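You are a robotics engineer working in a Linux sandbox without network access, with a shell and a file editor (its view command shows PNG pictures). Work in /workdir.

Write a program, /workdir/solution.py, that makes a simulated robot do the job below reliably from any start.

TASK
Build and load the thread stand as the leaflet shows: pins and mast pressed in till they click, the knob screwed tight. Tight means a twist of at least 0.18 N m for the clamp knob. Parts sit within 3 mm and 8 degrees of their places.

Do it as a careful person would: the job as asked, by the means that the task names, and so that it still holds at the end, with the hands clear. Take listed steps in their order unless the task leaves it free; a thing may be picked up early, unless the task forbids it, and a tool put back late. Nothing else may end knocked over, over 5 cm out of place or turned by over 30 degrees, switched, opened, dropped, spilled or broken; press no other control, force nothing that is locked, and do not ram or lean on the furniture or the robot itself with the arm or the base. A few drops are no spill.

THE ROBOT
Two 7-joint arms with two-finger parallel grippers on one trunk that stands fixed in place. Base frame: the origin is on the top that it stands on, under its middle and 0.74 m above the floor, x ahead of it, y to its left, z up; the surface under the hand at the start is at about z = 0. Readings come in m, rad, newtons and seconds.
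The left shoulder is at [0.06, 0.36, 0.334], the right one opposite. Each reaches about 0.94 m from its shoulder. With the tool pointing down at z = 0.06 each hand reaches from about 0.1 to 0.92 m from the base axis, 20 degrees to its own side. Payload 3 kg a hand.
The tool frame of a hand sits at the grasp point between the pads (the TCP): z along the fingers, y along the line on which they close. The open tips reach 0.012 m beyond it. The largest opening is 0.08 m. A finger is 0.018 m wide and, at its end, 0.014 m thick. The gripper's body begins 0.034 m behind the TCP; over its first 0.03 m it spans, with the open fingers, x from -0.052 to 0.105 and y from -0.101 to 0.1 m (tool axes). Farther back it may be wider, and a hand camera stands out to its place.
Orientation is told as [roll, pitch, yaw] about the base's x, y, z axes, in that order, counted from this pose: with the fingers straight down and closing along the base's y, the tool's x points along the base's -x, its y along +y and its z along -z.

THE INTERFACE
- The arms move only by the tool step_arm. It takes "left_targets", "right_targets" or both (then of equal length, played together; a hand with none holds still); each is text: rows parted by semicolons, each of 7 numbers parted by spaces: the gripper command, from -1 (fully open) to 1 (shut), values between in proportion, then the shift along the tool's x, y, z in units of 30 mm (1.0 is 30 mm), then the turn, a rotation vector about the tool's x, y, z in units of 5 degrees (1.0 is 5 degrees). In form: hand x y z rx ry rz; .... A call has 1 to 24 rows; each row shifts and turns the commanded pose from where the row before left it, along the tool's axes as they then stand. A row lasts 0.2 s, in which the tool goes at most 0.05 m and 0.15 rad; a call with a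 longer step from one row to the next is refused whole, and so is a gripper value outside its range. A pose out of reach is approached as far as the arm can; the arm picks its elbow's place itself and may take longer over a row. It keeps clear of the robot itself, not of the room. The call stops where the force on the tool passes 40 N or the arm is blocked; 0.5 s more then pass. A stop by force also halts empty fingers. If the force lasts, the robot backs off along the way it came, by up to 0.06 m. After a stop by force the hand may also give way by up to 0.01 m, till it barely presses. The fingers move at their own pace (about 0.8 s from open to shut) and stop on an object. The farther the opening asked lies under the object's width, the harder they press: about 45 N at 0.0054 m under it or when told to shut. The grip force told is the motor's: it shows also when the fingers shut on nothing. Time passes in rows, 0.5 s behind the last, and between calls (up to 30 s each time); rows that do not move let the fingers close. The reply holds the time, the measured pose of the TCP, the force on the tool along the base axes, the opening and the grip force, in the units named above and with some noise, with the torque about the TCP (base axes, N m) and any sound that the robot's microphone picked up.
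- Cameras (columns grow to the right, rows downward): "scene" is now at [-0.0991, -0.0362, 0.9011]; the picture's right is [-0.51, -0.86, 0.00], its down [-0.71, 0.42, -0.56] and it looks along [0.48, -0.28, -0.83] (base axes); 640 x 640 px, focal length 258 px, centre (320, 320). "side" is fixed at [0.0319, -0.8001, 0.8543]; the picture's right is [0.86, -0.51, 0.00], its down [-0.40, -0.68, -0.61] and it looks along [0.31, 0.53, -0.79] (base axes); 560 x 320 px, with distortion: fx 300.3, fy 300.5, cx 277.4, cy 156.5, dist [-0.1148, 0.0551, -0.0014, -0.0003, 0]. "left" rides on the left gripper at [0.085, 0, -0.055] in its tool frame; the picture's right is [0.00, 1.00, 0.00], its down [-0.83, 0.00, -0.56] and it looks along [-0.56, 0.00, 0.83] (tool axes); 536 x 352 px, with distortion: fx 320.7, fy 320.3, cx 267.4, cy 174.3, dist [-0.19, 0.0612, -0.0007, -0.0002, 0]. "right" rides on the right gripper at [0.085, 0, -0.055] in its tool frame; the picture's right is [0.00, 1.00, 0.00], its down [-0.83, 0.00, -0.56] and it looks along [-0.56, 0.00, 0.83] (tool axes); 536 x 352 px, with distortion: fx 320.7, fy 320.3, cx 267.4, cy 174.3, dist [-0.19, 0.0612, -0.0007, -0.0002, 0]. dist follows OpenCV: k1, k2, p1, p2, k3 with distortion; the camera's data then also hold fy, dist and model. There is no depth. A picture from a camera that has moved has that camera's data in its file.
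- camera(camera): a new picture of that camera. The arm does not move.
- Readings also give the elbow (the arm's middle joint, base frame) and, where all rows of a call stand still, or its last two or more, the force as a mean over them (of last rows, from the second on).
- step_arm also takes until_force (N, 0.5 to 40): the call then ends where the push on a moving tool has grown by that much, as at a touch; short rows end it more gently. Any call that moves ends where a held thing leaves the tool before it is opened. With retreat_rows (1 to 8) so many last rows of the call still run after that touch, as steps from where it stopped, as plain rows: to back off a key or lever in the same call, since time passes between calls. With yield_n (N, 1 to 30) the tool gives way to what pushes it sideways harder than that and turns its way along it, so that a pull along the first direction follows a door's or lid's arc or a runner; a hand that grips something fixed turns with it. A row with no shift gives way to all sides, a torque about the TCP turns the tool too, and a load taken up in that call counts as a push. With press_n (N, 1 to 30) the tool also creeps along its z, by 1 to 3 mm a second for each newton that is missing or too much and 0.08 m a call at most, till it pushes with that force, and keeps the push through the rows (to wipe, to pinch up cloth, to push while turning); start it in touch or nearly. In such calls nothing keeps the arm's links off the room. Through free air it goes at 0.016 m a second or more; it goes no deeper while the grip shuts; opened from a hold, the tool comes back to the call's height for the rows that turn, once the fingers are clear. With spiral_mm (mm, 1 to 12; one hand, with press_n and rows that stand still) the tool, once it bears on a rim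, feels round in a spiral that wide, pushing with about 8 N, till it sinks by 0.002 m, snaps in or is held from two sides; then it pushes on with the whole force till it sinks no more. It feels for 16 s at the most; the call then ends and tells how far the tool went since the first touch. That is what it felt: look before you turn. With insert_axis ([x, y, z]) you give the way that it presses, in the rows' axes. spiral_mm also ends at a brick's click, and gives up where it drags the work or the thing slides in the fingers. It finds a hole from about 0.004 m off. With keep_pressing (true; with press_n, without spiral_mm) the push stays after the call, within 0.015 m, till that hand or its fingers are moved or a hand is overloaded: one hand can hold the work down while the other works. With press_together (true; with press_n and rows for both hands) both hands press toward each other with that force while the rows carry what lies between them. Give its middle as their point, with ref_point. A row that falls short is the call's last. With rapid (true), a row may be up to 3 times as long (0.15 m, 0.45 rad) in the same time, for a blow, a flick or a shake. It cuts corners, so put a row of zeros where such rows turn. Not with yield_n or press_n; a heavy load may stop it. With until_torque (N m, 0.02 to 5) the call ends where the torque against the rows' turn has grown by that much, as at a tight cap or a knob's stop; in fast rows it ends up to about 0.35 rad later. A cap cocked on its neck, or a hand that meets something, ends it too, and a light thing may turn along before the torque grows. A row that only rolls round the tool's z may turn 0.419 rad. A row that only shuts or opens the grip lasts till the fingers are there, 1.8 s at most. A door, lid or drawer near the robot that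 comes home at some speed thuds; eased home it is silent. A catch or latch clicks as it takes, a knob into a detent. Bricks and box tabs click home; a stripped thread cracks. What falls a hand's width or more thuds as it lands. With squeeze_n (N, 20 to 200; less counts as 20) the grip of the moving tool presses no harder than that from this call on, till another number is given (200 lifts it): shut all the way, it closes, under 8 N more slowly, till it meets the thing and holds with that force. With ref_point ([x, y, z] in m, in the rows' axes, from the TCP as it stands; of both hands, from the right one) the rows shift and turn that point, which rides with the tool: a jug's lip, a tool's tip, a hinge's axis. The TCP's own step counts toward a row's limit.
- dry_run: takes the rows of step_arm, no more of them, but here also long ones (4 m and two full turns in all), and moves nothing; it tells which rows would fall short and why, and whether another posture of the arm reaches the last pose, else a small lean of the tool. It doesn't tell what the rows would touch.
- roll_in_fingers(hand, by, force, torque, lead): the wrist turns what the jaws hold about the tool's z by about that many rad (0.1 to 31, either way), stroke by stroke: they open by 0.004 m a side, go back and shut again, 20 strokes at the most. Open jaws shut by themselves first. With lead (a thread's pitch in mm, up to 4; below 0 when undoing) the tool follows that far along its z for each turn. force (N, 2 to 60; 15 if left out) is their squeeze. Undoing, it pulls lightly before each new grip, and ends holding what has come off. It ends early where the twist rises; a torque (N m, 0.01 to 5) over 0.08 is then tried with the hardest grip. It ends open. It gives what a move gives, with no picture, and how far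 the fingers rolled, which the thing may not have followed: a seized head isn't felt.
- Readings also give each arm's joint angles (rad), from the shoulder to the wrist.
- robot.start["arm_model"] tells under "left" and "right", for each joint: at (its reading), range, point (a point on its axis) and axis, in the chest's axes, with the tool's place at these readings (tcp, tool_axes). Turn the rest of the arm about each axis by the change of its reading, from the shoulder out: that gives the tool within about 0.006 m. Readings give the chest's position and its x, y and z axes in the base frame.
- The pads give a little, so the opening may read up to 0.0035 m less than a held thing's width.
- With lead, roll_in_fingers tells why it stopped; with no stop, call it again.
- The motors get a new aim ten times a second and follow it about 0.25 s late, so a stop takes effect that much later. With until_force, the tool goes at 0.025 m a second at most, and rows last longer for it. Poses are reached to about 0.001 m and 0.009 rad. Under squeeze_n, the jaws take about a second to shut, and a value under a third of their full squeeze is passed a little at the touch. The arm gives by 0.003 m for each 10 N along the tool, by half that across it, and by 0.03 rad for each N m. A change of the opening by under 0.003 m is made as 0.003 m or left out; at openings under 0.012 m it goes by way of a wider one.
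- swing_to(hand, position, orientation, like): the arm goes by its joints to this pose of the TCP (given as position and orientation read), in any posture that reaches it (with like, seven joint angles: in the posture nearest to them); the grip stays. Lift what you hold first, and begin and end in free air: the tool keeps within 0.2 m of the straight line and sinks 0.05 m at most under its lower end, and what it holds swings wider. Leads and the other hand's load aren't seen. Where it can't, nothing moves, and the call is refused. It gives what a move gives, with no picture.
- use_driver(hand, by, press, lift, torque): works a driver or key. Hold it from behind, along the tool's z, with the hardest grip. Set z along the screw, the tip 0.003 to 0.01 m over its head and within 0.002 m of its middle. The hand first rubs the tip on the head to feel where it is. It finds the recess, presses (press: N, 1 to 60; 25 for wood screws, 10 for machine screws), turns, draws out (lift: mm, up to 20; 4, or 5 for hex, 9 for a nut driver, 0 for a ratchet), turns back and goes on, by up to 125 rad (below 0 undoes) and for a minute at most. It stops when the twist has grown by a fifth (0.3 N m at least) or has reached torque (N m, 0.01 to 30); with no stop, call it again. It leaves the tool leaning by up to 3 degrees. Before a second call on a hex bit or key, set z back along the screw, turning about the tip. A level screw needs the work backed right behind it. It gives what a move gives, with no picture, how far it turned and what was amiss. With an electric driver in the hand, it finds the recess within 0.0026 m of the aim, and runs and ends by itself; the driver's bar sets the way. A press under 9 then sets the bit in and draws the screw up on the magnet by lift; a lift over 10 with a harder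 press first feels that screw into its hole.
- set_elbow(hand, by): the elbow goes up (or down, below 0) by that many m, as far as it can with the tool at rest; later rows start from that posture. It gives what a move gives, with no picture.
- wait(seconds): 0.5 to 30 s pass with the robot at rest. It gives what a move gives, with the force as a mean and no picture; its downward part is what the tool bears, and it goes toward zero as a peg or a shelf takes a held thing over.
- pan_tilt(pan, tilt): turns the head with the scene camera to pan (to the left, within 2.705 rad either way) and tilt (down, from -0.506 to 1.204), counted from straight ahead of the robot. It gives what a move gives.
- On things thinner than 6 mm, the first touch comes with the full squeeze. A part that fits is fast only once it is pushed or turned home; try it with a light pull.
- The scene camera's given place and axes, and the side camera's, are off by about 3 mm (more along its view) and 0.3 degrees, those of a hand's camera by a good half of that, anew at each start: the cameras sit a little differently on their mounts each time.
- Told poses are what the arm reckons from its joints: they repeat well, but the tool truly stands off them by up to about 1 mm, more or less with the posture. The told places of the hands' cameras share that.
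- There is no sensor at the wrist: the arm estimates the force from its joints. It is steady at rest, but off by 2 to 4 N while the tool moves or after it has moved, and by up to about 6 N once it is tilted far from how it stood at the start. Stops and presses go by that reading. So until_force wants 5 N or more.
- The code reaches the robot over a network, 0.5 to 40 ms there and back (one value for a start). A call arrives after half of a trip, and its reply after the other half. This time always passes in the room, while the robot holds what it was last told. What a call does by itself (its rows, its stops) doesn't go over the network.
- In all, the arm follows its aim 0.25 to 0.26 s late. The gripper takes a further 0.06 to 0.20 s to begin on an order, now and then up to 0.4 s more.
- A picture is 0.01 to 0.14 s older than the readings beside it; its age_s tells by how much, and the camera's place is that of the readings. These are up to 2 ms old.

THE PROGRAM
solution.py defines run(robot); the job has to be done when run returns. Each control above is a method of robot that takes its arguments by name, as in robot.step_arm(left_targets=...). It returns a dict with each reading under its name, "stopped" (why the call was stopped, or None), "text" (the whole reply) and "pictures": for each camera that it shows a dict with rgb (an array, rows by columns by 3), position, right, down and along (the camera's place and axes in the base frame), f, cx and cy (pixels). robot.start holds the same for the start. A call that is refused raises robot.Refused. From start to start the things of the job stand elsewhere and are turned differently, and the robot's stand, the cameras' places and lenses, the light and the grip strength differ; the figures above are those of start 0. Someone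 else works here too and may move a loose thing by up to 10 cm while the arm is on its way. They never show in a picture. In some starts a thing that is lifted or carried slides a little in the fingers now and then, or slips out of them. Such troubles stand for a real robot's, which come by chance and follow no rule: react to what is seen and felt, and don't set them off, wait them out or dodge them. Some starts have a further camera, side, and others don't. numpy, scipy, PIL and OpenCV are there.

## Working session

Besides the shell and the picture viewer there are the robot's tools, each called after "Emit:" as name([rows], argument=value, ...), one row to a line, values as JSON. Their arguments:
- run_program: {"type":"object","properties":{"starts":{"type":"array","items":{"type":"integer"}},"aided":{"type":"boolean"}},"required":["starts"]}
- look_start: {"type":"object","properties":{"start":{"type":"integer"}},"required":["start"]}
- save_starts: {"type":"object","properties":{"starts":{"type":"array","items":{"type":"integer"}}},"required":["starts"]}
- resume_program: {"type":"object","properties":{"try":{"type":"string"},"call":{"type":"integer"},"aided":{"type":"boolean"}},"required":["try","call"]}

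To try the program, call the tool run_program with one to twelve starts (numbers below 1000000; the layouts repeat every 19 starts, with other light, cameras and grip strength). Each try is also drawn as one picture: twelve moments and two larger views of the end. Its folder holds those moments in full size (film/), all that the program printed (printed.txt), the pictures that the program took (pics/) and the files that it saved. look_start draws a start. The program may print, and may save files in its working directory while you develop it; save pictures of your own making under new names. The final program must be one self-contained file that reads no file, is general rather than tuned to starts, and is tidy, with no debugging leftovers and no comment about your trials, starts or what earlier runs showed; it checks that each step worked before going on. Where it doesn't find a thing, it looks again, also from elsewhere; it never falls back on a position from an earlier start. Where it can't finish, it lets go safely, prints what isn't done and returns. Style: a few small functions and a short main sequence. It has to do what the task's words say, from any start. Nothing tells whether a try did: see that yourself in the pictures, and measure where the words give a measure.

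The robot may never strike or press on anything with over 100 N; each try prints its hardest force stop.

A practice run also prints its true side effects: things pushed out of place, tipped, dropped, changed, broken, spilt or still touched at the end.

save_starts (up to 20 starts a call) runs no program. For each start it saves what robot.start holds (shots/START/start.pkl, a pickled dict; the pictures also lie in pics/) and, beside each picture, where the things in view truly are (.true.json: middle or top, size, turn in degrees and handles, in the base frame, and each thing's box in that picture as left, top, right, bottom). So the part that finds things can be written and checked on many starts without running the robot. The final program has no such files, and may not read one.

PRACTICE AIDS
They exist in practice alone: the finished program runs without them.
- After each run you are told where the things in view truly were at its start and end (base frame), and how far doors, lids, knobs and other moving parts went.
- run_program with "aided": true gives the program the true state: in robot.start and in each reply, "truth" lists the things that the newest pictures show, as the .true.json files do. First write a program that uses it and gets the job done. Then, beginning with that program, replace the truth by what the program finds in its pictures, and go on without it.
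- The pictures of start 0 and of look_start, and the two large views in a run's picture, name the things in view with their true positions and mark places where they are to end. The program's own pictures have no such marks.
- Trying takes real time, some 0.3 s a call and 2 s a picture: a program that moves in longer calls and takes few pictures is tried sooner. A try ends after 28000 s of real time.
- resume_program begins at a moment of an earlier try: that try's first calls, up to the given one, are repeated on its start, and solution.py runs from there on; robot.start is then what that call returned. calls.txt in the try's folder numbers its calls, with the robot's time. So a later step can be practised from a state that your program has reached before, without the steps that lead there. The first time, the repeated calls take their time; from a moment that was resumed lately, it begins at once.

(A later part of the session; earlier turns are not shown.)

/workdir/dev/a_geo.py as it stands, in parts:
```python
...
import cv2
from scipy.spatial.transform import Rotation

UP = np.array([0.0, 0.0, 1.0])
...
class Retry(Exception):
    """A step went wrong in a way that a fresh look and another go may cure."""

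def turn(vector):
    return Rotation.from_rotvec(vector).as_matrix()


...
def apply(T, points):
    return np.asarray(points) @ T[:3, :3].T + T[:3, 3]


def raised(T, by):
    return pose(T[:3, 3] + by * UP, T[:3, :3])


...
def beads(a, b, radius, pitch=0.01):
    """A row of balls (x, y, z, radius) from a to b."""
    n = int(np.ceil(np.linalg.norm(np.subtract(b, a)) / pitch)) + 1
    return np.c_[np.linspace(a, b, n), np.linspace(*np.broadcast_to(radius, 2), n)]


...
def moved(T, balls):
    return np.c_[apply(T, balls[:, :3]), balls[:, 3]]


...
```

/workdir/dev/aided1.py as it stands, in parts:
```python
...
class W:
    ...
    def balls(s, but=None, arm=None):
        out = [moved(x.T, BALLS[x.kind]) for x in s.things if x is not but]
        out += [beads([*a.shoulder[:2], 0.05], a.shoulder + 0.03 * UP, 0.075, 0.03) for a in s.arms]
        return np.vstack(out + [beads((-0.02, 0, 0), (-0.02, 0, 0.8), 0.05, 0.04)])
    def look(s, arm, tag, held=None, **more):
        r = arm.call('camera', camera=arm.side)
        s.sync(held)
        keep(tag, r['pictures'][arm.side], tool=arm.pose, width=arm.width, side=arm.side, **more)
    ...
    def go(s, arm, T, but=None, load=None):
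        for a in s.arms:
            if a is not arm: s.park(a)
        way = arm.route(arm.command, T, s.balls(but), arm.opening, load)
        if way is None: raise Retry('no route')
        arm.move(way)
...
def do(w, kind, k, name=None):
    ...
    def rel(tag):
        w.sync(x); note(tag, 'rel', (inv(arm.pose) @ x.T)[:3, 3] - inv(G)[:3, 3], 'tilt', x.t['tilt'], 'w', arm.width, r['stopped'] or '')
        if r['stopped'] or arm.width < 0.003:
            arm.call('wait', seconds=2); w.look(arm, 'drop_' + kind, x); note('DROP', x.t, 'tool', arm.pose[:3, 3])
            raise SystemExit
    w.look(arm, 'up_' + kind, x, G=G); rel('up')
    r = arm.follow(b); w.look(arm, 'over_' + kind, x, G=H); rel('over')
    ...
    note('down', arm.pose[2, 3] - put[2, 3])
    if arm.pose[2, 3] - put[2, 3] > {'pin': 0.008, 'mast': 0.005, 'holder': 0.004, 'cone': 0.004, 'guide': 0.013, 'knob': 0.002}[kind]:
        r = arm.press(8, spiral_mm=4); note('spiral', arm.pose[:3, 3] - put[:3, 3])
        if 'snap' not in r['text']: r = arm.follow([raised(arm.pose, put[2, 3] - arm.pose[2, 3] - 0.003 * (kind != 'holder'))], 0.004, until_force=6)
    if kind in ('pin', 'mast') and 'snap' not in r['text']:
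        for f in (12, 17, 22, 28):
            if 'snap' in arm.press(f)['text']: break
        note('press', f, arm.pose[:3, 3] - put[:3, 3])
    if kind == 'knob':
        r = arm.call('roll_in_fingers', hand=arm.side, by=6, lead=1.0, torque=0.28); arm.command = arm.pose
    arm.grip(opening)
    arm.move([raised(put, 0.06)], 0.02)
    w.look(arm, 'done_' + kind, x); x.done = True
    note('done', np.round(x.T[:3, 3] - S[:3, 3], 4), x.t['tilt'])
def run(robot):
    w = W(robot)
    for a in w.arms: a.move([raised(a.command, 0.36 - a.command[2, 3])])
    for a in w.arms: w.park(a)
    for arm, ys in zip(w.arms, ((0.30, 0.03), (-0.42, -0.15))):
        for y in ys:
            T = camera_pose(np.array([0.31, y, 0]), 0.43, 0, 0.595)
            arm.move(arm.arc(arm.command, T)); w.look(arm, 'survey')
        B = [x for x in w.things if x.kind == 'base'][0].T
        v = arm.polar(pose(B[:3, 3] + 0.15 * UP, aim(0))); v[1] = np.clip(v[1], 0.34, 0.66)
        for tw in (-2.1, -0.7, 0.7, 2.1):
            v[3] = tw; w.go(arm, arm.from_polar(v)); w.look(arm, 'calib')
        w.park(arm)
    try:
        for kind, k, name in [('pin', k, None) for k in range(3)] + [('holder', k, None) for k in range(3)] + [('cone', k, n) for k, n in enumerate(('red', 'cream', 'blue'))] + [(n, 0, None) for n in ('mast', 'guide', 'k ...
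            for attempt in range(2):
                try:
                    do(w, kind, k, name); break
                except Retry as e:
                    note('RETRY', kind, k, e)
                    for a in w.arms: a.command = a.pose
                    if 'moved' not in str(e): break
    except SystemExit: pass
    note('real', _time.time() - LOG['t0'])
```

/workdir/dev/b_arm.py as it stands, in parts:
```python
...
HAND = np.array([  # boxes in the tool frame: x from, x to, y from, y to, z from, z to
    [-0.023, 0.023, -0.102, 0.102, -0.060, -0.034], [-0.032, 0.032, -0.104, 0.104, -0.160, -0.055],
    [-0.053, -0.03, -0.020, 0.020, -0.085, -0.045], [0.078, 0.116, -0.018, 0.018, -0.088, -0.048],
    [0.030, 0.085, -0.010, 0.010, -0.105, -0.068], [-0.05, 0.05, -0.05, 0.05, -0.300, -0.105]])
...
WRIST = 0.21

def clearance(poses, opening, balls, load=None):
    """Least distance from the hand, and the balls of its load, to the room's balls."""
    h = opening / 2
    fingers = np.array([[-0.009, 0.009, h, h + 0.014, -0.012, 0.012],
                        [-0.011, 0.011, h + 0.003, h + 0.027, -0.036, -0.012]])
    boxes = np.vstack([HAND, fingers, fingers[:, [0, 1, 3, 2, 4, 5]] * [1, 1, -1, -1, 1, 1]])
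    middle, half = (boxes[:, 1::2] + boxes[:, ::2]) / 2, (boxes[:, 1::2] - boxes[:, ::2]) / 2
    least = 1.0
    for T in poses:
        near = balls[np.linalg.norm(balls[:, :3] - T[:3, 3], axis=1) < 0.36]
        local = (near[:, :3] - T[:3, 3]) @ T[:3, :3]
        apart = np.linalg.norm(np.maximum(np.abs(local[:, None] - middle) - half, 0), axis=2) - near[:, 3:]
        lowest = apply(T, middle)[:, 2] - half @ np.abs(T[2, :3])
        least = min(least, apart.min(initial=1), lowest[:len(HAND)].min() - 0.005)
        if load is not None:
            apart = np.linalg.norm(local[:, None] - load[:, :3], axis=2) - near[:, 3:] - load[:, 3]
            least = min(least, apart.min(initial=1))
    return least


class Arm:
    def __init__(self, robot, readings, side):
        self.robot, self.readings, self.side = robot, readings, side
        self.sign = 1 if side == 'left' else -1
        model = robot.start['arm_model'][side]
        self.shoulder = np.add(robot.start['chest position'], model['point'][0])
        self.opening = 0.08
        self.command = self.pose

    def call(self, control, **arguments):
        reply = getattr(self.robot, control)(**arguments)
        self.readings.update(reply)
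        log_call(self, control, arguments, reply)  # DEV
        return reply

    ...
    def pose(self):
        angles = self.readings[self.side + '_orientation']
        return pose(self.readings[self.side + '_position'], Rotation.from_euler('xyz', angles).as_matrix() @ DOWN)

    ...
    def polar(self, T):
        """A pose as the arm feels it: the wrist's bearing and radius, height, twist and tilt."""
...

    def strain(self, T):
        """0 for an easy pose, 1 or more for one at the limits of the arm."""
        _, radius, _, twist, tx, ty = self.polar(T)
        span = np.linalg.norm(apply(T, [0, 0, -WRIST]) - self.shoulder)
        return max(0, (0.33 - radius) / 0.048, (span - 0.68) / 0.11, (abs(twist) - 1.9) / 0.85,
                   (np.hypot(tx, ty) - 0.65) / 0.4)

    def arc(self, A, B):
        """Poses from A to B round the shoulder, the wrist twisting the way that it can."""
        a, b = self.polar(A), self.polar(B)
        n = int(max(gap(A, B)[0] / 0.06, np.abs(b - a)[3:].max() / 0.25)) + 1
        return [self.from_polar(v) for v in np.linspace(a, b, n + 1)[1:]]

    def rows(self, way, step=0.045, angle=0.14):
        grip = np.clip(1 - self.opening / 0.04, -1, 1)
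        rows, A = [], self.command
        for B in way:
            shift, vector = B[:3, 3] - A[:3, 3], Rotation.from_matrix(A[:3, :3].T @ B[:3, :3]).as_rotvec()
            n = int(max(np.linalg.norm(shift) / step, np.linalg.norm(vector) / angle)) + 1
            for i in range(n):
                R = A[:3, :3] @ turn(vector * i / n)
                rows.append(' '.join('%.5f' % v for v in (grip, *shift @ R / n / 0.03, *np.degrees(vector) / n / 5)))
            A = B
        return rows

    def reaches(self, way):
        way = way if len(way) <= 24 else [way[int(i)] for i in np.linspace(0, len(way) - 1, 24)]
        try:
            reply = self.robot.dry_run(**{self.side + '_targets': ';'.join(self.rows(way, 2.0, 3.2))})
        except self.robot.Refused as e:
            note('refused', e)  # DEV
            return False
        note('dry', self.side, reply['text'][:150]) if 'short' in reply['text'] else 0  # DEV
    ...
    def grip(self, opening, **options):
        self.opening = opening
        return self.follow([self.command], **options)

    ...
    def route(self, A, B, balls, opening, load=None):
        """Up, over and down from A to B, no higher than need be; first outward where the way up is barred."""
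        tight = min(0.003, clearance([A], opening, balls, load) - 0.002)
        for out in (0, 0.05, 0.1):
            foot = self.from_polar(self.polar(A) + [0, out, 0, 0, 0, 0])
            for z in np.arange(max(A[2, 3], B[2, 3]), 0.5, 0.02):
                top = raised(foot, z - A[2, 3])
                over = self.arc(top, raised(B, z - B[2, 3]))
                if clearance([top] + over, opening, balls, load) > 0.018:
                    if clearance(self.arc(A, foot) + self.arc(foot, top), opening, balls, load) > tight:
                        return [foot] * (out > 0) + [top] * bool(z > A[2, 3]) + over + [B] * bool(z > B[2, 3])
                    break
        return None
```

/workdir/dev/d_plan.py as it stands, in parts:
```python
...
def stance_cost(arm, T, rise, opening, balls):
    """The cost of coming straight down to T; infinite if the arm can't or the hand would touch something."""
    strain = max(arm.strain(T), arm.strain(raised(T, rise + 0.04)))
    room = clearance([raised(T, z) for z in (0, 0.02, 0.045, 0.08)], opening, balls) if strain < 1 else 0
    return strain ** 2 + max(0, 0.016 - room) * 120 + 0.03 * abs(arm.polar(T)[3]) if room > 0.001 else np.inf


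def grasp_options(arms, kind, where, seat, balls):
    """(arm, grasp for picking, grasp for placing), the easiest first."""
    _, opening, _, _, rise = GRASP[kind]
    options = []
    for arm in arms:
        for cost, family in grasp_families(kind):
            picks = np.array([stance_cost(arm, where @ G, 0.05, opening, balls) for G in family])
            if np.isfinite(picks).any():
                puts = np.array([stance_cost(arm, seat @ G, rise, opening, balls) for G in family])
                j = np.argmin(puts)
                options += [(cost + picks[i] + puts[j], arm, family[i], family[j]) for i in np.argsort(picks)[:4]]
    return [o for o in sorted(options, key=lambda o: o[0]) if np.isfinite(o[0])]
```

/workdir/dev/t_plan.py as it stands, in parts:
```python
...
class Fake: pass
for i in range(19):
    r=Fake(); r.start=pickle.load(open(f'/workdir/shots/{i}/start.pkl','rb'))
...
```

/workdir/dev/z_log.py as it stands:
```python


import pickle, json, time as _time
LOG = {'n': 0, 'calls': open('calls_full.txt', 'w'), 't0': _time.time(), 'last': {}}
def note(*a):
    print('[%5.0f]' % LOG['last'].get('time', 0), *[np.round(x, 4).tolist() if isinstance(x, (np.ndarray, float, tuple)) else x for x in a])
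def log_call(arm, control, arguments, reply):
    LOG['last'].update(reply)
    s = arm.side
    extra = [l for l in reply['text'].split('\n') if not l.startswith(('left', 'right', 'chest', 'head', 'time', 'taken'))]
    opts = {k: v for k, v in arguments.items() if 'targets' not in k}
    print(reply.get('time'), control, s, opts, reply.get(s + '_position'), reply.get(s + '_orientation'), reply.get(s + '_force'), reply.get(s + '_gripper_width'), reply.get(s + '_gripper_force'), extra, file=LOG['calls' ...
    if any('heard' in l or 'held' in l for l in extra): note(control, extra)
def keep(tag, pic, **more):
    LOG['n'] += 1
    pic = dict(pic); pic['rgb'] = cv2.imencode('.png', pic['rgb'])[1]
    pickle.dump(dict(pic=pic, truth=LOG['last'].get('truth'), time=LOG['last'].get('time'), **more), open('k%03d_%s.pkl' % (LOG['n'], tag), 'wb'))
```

```bash
cd /workdir; python3 - <<'EOF'
s=open('dev/b_arm.py').read()
a=s.index('def clearance('); b=s.index('class Arm:')
s=s[:a]+'''def hand_boxes(opening):
    """Middles and half sizes of the hand's boxes, the four of the fingers last."""
    h = opening / 2
    fingers = np.array([[-0.009, 0.009, h, h + 0.014, -0.012, 0.012],
                        [-0.011, 0.011, h + 0.003, h + 0.027, -0.036, -0.012]])
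    boxes = np.vstack([HAND, fingers, fingers[:, [0, 1, 3, 2, 4, 5]] * [1, 1, -1, -1, 1, 1]])
    return (boxes[:, 1::2] + boxes[:, ::2]) / 2, (boxes[:, 1::2] - boxes[:, ::2]) / 2


def apart(a, b):
    """Least distance between two sets of balls."""
    return (cdist(a[:, :3], b[:, :3]) - a[:, 3:] - b[:, 3]).min(initial=1)


'''+s[b:]
a=s.index('    def strain('); b=s.index('    def arc(')
s=s[:a]+'''    def strain(self, T):
        """0 for an easy pose, 1 or more for one at the limits of the arm."""
        _, radius, _, twist, tx, ty = self.polar(T)
        wrist = apply(T, [0, 0, -WRIST]) - self.shoulder
        folded = np.hypot(radius - 0.088, max(0, wrist[2] - 0.04))
        return max(0, (0.245 - folded) / 0.052, (0.27 - radius) / 0.05, (np.linalg.norm(wrist) - 0.68) / 0.11,
                   (abs(twist) - 1.9) / 0.85, (np.hypot(tx, ty) - 0.65) / 0.4)

    def forearm(self, T):
        """Balls round the wrist and forearm, the elbow being up."""
        wrist, z = apply(T, [0, 0, -WRIST]), T[:3, 2]
        side = unit(np.cross(UP, wrist - self.shoulder))
        wrist = wrist - 0.088 * unit(np.cross(z, side))
        span = min(np.linalg.norm(wrist - self.shoulder), 0.71)
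        along, out = (span ** 2 - 0.0476) / (2 * span), unit(wrist - self.shoulder)
        elbow = self.shoulder + along * out + np.sqrt(max(0.1067 - along ** 2, 0)) * np.cross(out, side)
        return np.vstack([beads(wrist + s * side, elbow + s * side, 0.07, 0.06) for s in (-0.055, 0.055)])

    def clearance(self, poses, opening, balls, load=None):
        """Least distance from the arm, and from the balls of its load, to the table and the room's balls."""
        middle, half = hand_boxes(opening)
        least, tall = 1.0, balls[(balls[:, 2] > 0.07) & (np.linalg.norm(balls[:, :2] - self.shoulder[:2], axis=1) > 0.01)]
        for T in poses:
            near = balls[np.linalg.norm(balls[:, :3] - apply(T, [0, 0, -0.1]), axis=1) < 0.25]
            local = (near[:, :3] - T[:3, 3]) @ T[:3, :3]
            hand = np.linalg.norm(np.maximum(np.abs(local[:, None] - middle) - half, 0), axis=2) - near[:, 3:]
            lowest = (apply(T, middle)[:, 2] - half @ np.abs(T[2, :3]))[:len(HAND)].min() - 0.005
            least = min(least, hand.min(initial=1), lowest, apart(self.forearm(T), tall),
                        1 if load is None else apart(moved(T, load), balls))
        return least

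'''+s[b:]
s=s.replace("tight = min(0.003, clearance(","tight = min(0.003, self.clearance(").replace("if clearance(","if self.clearance(")
open('dev/b_arm.py','w').write(s)
s=open('dev/a_geo.py').read()
s=s.replace("from scipy.spatial.transform","from scipy.spatial.distance import cdist\nfrom scipy.spatial.transform")
s=s.replace("def turn(vector)","def unit(v):\n    return v / np.maximum(np.linalg.norm(v, axis=-1, keepdims=True), 1e-12)\n\n\ndef turn(vector)")
open('dev/a_geo.py','w').write(s)
s=open('dev/d_plan.py').read()
s=s.replace("room = clearance(","room = arm.clearance(")
s=s.replace("    options = []\n","    options = []\n    around = balls[(np.linalg.norm(balls[:, :2] - seat[:2, 3], axis=1) > 0.008) & (kind != 'knob' or np.abs(balls[:, 2] - seat[2, 3]) > 0.03)]\n")
s=s.replace("stance_cost(arm, seat @ G, rise, opening, balls)","stance_cost(arm, seat @ G, rise, opening, around)")
open('dev/d_plan.py','w').write(s)
s=open('dev/z_log.py').read()
s=s.replace("extra, file=","reply.get(s + '_joint angles'), reply.get(s + '_elbow'), extra, file=")
open('dev/z_log.py','w').write(s)
s=open('dev/aided1.py').read()
s=s.replace("""            raise SystemExit
""","""            arm.command = arm.pose; arm.opening = 0.08
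            w.go(arm, raised(arm.pose, max(0, 0.26 - arm.pose[2, 3]))); w.look(arm, 'dropb_' + kind, x)
            x.done = True
            raise Retry('dropped')
""")
s=s.replace("    if kind == 'knob':\n        r = arm.call('roll","    if kind == 'knob' and 0:\n        r = arm.call('roll")
s=s.replace("if 'moved' not in str(e): break","""if 'moved' not in str(e):
                        for a in w.arms:
                            if a.opening == 0: a.grip(0.05)
                        break""")
open('dev/aided1.py','w').write(s)
EOF
cat dev/a_geo.py dev/b_arm.py dev/d_plan.py dev/z_log.py dev/aided1.py > solution.py; sed -i 's/for i in range(19):/for i in map(int,sys.argv[1:]):/' dev/t_plan.py; python3 dev/t_plan.py 0 1 3 6 9 14 17
```

```text
0 pR1.0 pR0.8 pR1.1 hL0.0 hL1.1 hL2.0 cL0.0 cL0.2 cL1.2 mR0.6 gR1.0 kR2.3
1 pL0.0 pL0.2 pL0.5 hR0.5 hL0.5 hL1.0 cR0.0 cL0.0 cR0.3 mR0.0 gR1.9 kR1.5
3 pL0.8 pL0.5 pL0.7 hL0.5 hL0.4 hL0.6 cL0.3 cL0.0 cR0.2 mR0.3 guide:NONE(0) kR2.4
6 pL0.3 pL0.0 pL0.5 hL0.6 hR0.8 hL1.8 cR0.3 cL0.0 cR0.3 mR0.1 gL3.0 kR1.4
9 (tray missing) pR0.5 pR0.6 pR0.8 hR0.0 hL0.4 hR0.8 cR0.0 cL0.0 cR0.8 mR1.3 guide:NONE(0) knob:NONE(0)
14 (tray missing) pL0.7 pL0.5 pL0.7 hL0.4 hR0.3 hR0.5 cL0.1 cL0.0 cR0.2 mR1.1 gR2.0 knob:NONE(0)
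17 pL0.0 pL0.2 pL0.4 hR0.5 hL0.6 hL2.4 cL0.5 cL0.0 cR0.9 mR0.0 gL2.2 kR1.5
```

```bash
cd /workdir && ls && wc -l dev/*.py solution.py && cat dev/a_geo.py dev/b_arm.py
```

```text
all_truth.txt
dev
pics
runs
shots
solution.py
start0
v
   97 dev/a_geo.py
  148 dev/aided1.py
  172 dev/b_arm.py
   93 dev/base.py
   44 dev/d_plan.py
   37 dev/e1.py
    7 dev/m1.py
   13 dev/mont.py
   26 dev/t_plan.py
   42 dev/vis.py
   17 dev/z_log.py
  478 solution.py
 1174 total
import numpy as np
import cv2
from scipy.spatial.distance import cdist
from scipy.spatial.transform import Rotation

UP = np.array([0.0, 0.0, 1.0])
DOWN = np.diag([-1.0, 1.0, -1.0])


class Retry(Exception):
    """A step went wrong in a way that a fresh look and another go may cure."""


def unit(v):
    return v / np.maximum(np.linalg.norm(v, axis=-1, keepdims=True), 1e-12)


def turn(vector):
    return Rotation.from_rotvec(vector).as_matrix()


def spin(angle):
    return turn([0, 0, angle])


def wrap(angle):
    return (angle + np.pi) % (2 * np.pi) - np.pi


def pose(p=(0, 0, 0), R=np.eye(3)):
    T = np.eye(4)
    T[:3, :3], T[:3, 3] = R, p
    return T


def inv(T):
    return np.linalg.inv(T)


def apply(T, points):
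    return np.asarray(points) @ T[:3, :3].T + T[:3, 3]


def raised(T, by):
    return pose(T[:3, 3] + by * UP, T[:3, :3])


def heading(T):
    return np.arctan2(T[1, 0], T[0, 0])


def gap(A, B):
    """Distance and angle between two poses."""
    return (np.linalg.norm(A[:3, 3] - B[:3, 3]),
            Rotation.from_matrix(A[:3, :3].T @ B[:3, :3]).magnitude())


def aim(yaw, lean=0.0):
    """Tool axes: fingers down, leaning toward the camera's side by `lean`, turned by `yaw`."""
    return spin(yaw) @ turn([0, lean, 0]) @ DOWN


def beads(a, b, radius, pitch=0.01):
    """A row of balls (x, y, z, radius) from a to b."""
    n = int(np.ceil(np.linalg.norm(np.subtract(b, a)) / pitch)) + 1
    return np.c_[np.linspace(a, b, n), np.linspace(*np.broadcast_to(radius, 2), n)]


def bead_ring(radius, z, size):
    a = np.arange(16) * np.pi / 8
    return np.c_[radius * np.cos(a), radius * np.sin(a), np.full(16, z), np.full(16, size)]


def bead_frame(hx, hy, z, size):
    c = [(hx, hy, z), (-hx, hy, z), (-hx, -hy, z), (hx, -hy, z)]
    return np.vstack([beads(c[i - 1], c[i], size, 0.008) for i in range(4)])


def moved(T, balls):
    return np.c_[apply(T, balls[:, :3]), balls[:, 3]]


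PITCH, PIN_Y, MAST_Y = 0.085, -0.021, 0.0425
BALLS = {
    'pin': beads((0, 0, 0.005), (0, 0, 0.087), 0.0055, 0.006),
    'holder': np.vstack([bead_ring(0.024, 0.002, 0.004), bead_ring(0.009, 0.024, 0.006), [[0, 0, 0.014, 0.015]]]),
    'cone': np.vstack([beads((0, 0, 0.027), (0, 0, 0.074), (0.027, 0.022)), bead_ring(0.02, 0.008, 0.008),
                       bead_ring(0.010, 0.092, 0.004)]),
    'mast': np.vstack([beads((0, 0, 0.009), (0, 0, 0.2), 0.009), beads((0, 0, 0.2), (0, 0, 0.219), 0.004)]),
    'guide': np.vstack([beads((-0.09, y, 0.006), (0.09, y, 0.006), 0.006) for y in (-0.005, 0.005)]
                       + [beads((x, -0.012, 0.006), (x, -0.064, 0.006), (0.002, 0.006)) for x in (-PITCH, 0, PITCH)]),
    'knob': bead_ring(0.007, 0.009, 0.009),
    'tray': bead_frame(0.137, 0.092, 0.008, 0.004),
    'base': np.vstack([bead_frame(0.128, 0.06, 0.006, 0.006), [[0, MAST_Y, 0.024, 0.018]],
                       [[x, PIN_Y, 0.012, 0.014] for x in (-PITCH, 0, PITCH)]]),
    'leaflet': np.vstack([beads((0.015, y, 0), (0.208, y, 0.262), 0.016, 0.025) for y in np.linspace(-0.2, 0.2, 17)]),
}


# ---------------------------------------------------------------- arms

HAND = np.array([  # boxes in the tool frame: x from, x to, y from, y to, z from, z to
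    [-0.023, 0.023, -0.102, 0.102, -0.060, -0.034], [-0.032, 0.032, -0.104, 0.104, -0.160, -0.055],
    [-0.053, -0.03, -0.020, 0.020, -0.085, -0.045], [0.078, 0.116, -0.018, 0.018, -0.088, -0.048],
    [0.030, 0.085, -0.010, 0.010, -0.105, -0.068], [-0.05, 0.05, -0.05, 0.05, -0.300, -0.105]])
CAMERA_AT, CAMERA_ALONG = np.array([0.085, 0, -0.055]), np.array([-0.5628, 0, 0.8266])
WRIST = 0.21


def hand_boxes(opening):
    """Middles and half sizes of the hand's boxes, the four of the fingers last."""
    h = opening / 2
    fingers = np.array([[-0.009, 0.009, h, h + 0.014, -0.012, 0.012],
                        [-0.011, 0.011, h + 0.003, h + 0.027, -0.036, -0.012]])
    boxes = np.vstack([HAND, fingers, fingers[:, [0, 1, 3, 2, 4, 5]] * [1, 1, -1, -1, 1, 1]])
    return (boxes[:, 1::2] + boxes[:, ::2]) / 2, (boxes[:, 1::2] - boxes[:, ::2]) / 2


def apart(a, b):
    """Least distance between two sets of balls."""
    return (cdist(a[:, :3], b[:, :3]) - a[:, 3:] - b[:, 3]).min(initial=1)


class Arm:
    def __init__(self, robot, readings, side):
        self.robot, self.readings, self.side = robot, readings, side
        self.sign = 1 if side == 'left' else -1
        model = robot.start['arm_model'][side]
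        self.shoulder = np.add(robot.start['chest position'], model['point'][0])
        self.opening = 0.08
        self.command = self.pose

    def call(self, control, **arguments):
        reply = getattr(self.robot, control)(**arguments)
        self.readings.update(reply)
        log_call(self, control, arguments, reply)  # DEV
        return reply

    @property
    def pose(self):
        angles = self.readings[self.side + '_orientation']
        return pose(self.readings[self.side + '_position'], Rotation.from_euler('xyz', angles).as_matrix() @ DOWN)

    @property
    def width(self):
        return self.readings[self.side + '_gripper_width']

    def polar(self, T):
        """A pose as the arm feels it: the wrist's bearing and radius, height, twist and tilt."""
        wrist = apply(T, [0, 0, -WRIST]) - self.shoulder
        bearing = np.arctan2(wrist[1], wrist[0])
        _, _, z, w = Rotation.from_matrix(T[:3, :3] @ DOWN).as_quat()
        yaw = 2 * np.arctan2(z, w)
        tilt = Rotation.from_matrix(spin(-yaw) @ T[:3, :3] @ DOWN).as_rotvec()
        twist = wrap(yaw - bearing + self.sign * np.pi / 4)
        return np.array([bearing, np.hypot(*wrist[:2]), T[2, 3], twist, tilt[0], tilt[1]])

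    def from_polar(self, v):
        R = spin(v[3] + v[0] - self.sign * np.pi / 4) @ turn([v[4], v[5], 0]) @ DOWN
        xy = self.shoulder[:2] + v[1] * np.array([np.cos(v[0]), np.sin(v[0])]) + WRIST * R[:2, 2]
        return pose([*xy, v[2]], R)

    def strain(self, T):
        """0 for an easy pose, 1 or more for one at the limits of the arm."""
        _, radius, _, twist, tx, ty = self.polar(T)
        wrist = apply(T, [0, 0, -WRIST]) - self.shoulder
        folded = np.hypot(radius - 0.088, max(0, wrist[2] - 0.04))
        return max(0, (0.245 - folded) / 0.052, (0.27 - radius) / 0.05, (np.linalg.norm(wrist) - 0.68) / 0.11,
                   (abs(twist) - 1.9) / 0.85, (np.hypot(tx, ty) - 0.65) / 0.4)

    def forearm(self, T):
        """Balls round the wrist and forearm, the elbow being up."""
        wrist, z = apply(T, [0, 0, -WRIST]), T[:3, 2]
        side = unit(np.cross(UP, wrist - self.shoulder))
        wrist = wrist - 0.088 * unit(np.cross(z, side))
        span = min(np.linalg.norm(wrist - self.shoulder), 0.71)
        along, out = (span ** 2 - 0.0476) / (2 * span), unit(wrist - self.shoulder)
        elbow = self.shoulder + along * out + np.sqrt(max(0.1067 - along ** 2, 0)) * np.cross(out, side)
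        return np.vstack([beads(wrist + s * side, elbow + s * side, 0.07, 0.06) for s in (-0.055, 0.055)])

    def clearance(self, poses, opening, balls, load=None):
        """Least distance from the arm, and from the balls of its load, to the table and the room's balls."""
        middle, half = hand_boxes(opening)
        least, tall = 1.0, balls[(balls[:, 2] > 0.07) & (np.linalg.norm(balls[:, :2] - self.shoulder[:2], axis=1) > 0.01)]
        for T in poses:
            near = balls[np.linalg.norm(balls[:, :3] - apply(T, [0, 0, -0.1]), axis=1) < 0.25]
            local = (near[:, :3] - T[:3, 3]) @ T[:3, :3]
            hand = np.linalg.norm(np.maximum(np.abs(local[:, None] - middle) - half, 0), axis=2) - near[:, 3:]
            lowest = (apply(T, middle)[:, 2] - half @ np.abs(T[2, :3]))[:len(HAND)].min() - 0.005
            least = min(least, hand.min(initial=1), lowest, apart(self.forearm(T), tall),
                        1 if load is None else apart(moved(T, load), balls))
        return least

    def arc(self, A, B):
        """Poses from A to B round the shoulder, the wrist twisting the way that it can."""
        a, b = self.polar(A), self.polar(B)
        n = int(max(gap(A, B)[0] / 0.06, np.abs(b - a)[3:].max() / 0.25)) + 1
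        return [self.from_polar(v) for v in np.linspace(a, b, n + 1)[1:]]

    def rows(self, way, step=0.045, angle=0.14):
        grip = np.clip(1 - self.opening / 0.04, -1, 1)
        rows, A = [], self.command
        for B in way:
            shift, vector = B[:3, 3] - A[:3, 3], Rotation.from_matrix(A[:3, :3].T @ B[:3, :3]).as_rotvec()
            n = int(max(np.linalg.norm(shift) / step, np.linalg.norm(vector) / angle)) + 1
            for i in range(n):
                R = A[:3, :3] @ turn(vector * i / n)
                rows.append(' '.join('%.5f' % v for v in (grip, *shift @ R / n / 0.03, *np.degrees(vector) / n / 5)))
            A = B
        return rows

    def reaches(self, way):
        way = way if len(way) <= 24 else [way[int(i)] for i in np.linspace(0, len(way) - 1, 24)]
        try:
            reply = self.robot.dry_run(**{self.side + '_targets': ';'.join(self.rows(way, 2.0, 3.2))})
        except self.robot.Refused as e:
            note('refused', e)  # DEV
            return False
        note('dry', self.side, reply['text'][:150]) if 'short' in reply['text'] else 0  # DEV
        return 'short' not in reply['text']

    def follow(self, way, step=0.045, **options):
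        """Moves through the poses; returns the last reply, which tells of any stop."""
        rows = self.rows(way, step)
        for i in range(0, len(rows), 24):
            reply = self.call('step_arm', **{self.side + '_targets': ';'.join(rows[i:i + 24])}, **options)
            if reply['stopped']:
                break
        astray = gap(self.pose, way[-1])[0] > 0.006
        self.command = self.pose if reply['stopped'] or astray or 'press_n' in options else way[-1]
        return reply

    def move(self, way, step=0.045):
        reply = self.follow(way, step)
        distance, angle = gap(self.pose, way[-1])
        if reply['stopped'] or distance > 0.02 or angle > 0.1:
            raise Retry('the %s arm did not get there (%s)' % (self.side, reply['stopped'] or 'out of reach'))

    def settle(self, T, step=0.02):
        """Goes straight to a near pose and takes out what error remains."""
        self.move([T], step)
        for _ in range(3):
            if np.all(np.less(gap(self.pose, T), (0.0007, 0.008))):
                return
            self.call('wait', seconds=0.5)
            if not np.all(np.less(gap(self.pose, T), (0.0007, 0.008))):
                self.command = self.pose
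                self.move([T], step)

    def grip(self, opening, **options):
        self.opening = opening
        return self.follow([self.command], **options)

    def press(self, force, **options):
        return self.follow([self.command] * 5, press_n=force, insert_axis=list(-self.command[2, :3]), **options)

    def route(self, A, B, balls, opening, load=None):
        """Up, over and down from A to B, no higher than need be; first outward where the way up is barred."""
        tight = min(0.003, self.clearance([A], opening, balls, load) - 0.002)
        for out in (0, 0.05, 0.1):
            foot = self.from_polar(self.polar(A) + [0, out, 0, 0, 0, 0])
            for z in np.arange(max(A[2, 3], B[2, 3]), 0.5, 0.02):
                top = raised(foot, z - A[2, 3])
                over = self.arc(top, raised(B, z - B[2, 3]))
                if self.clearance([top] + over, opening, balls, load) > 0.018:
                    if self.clearance(self.arc(A, foot) + self.arc(foot, top), opening, balls, load) > tight:
                        return [foot] * (out > 0) + [top] * bool(z > A[2, 3]) + over + [B] * bool(z > B[2, 3])
                    break
        return None
```

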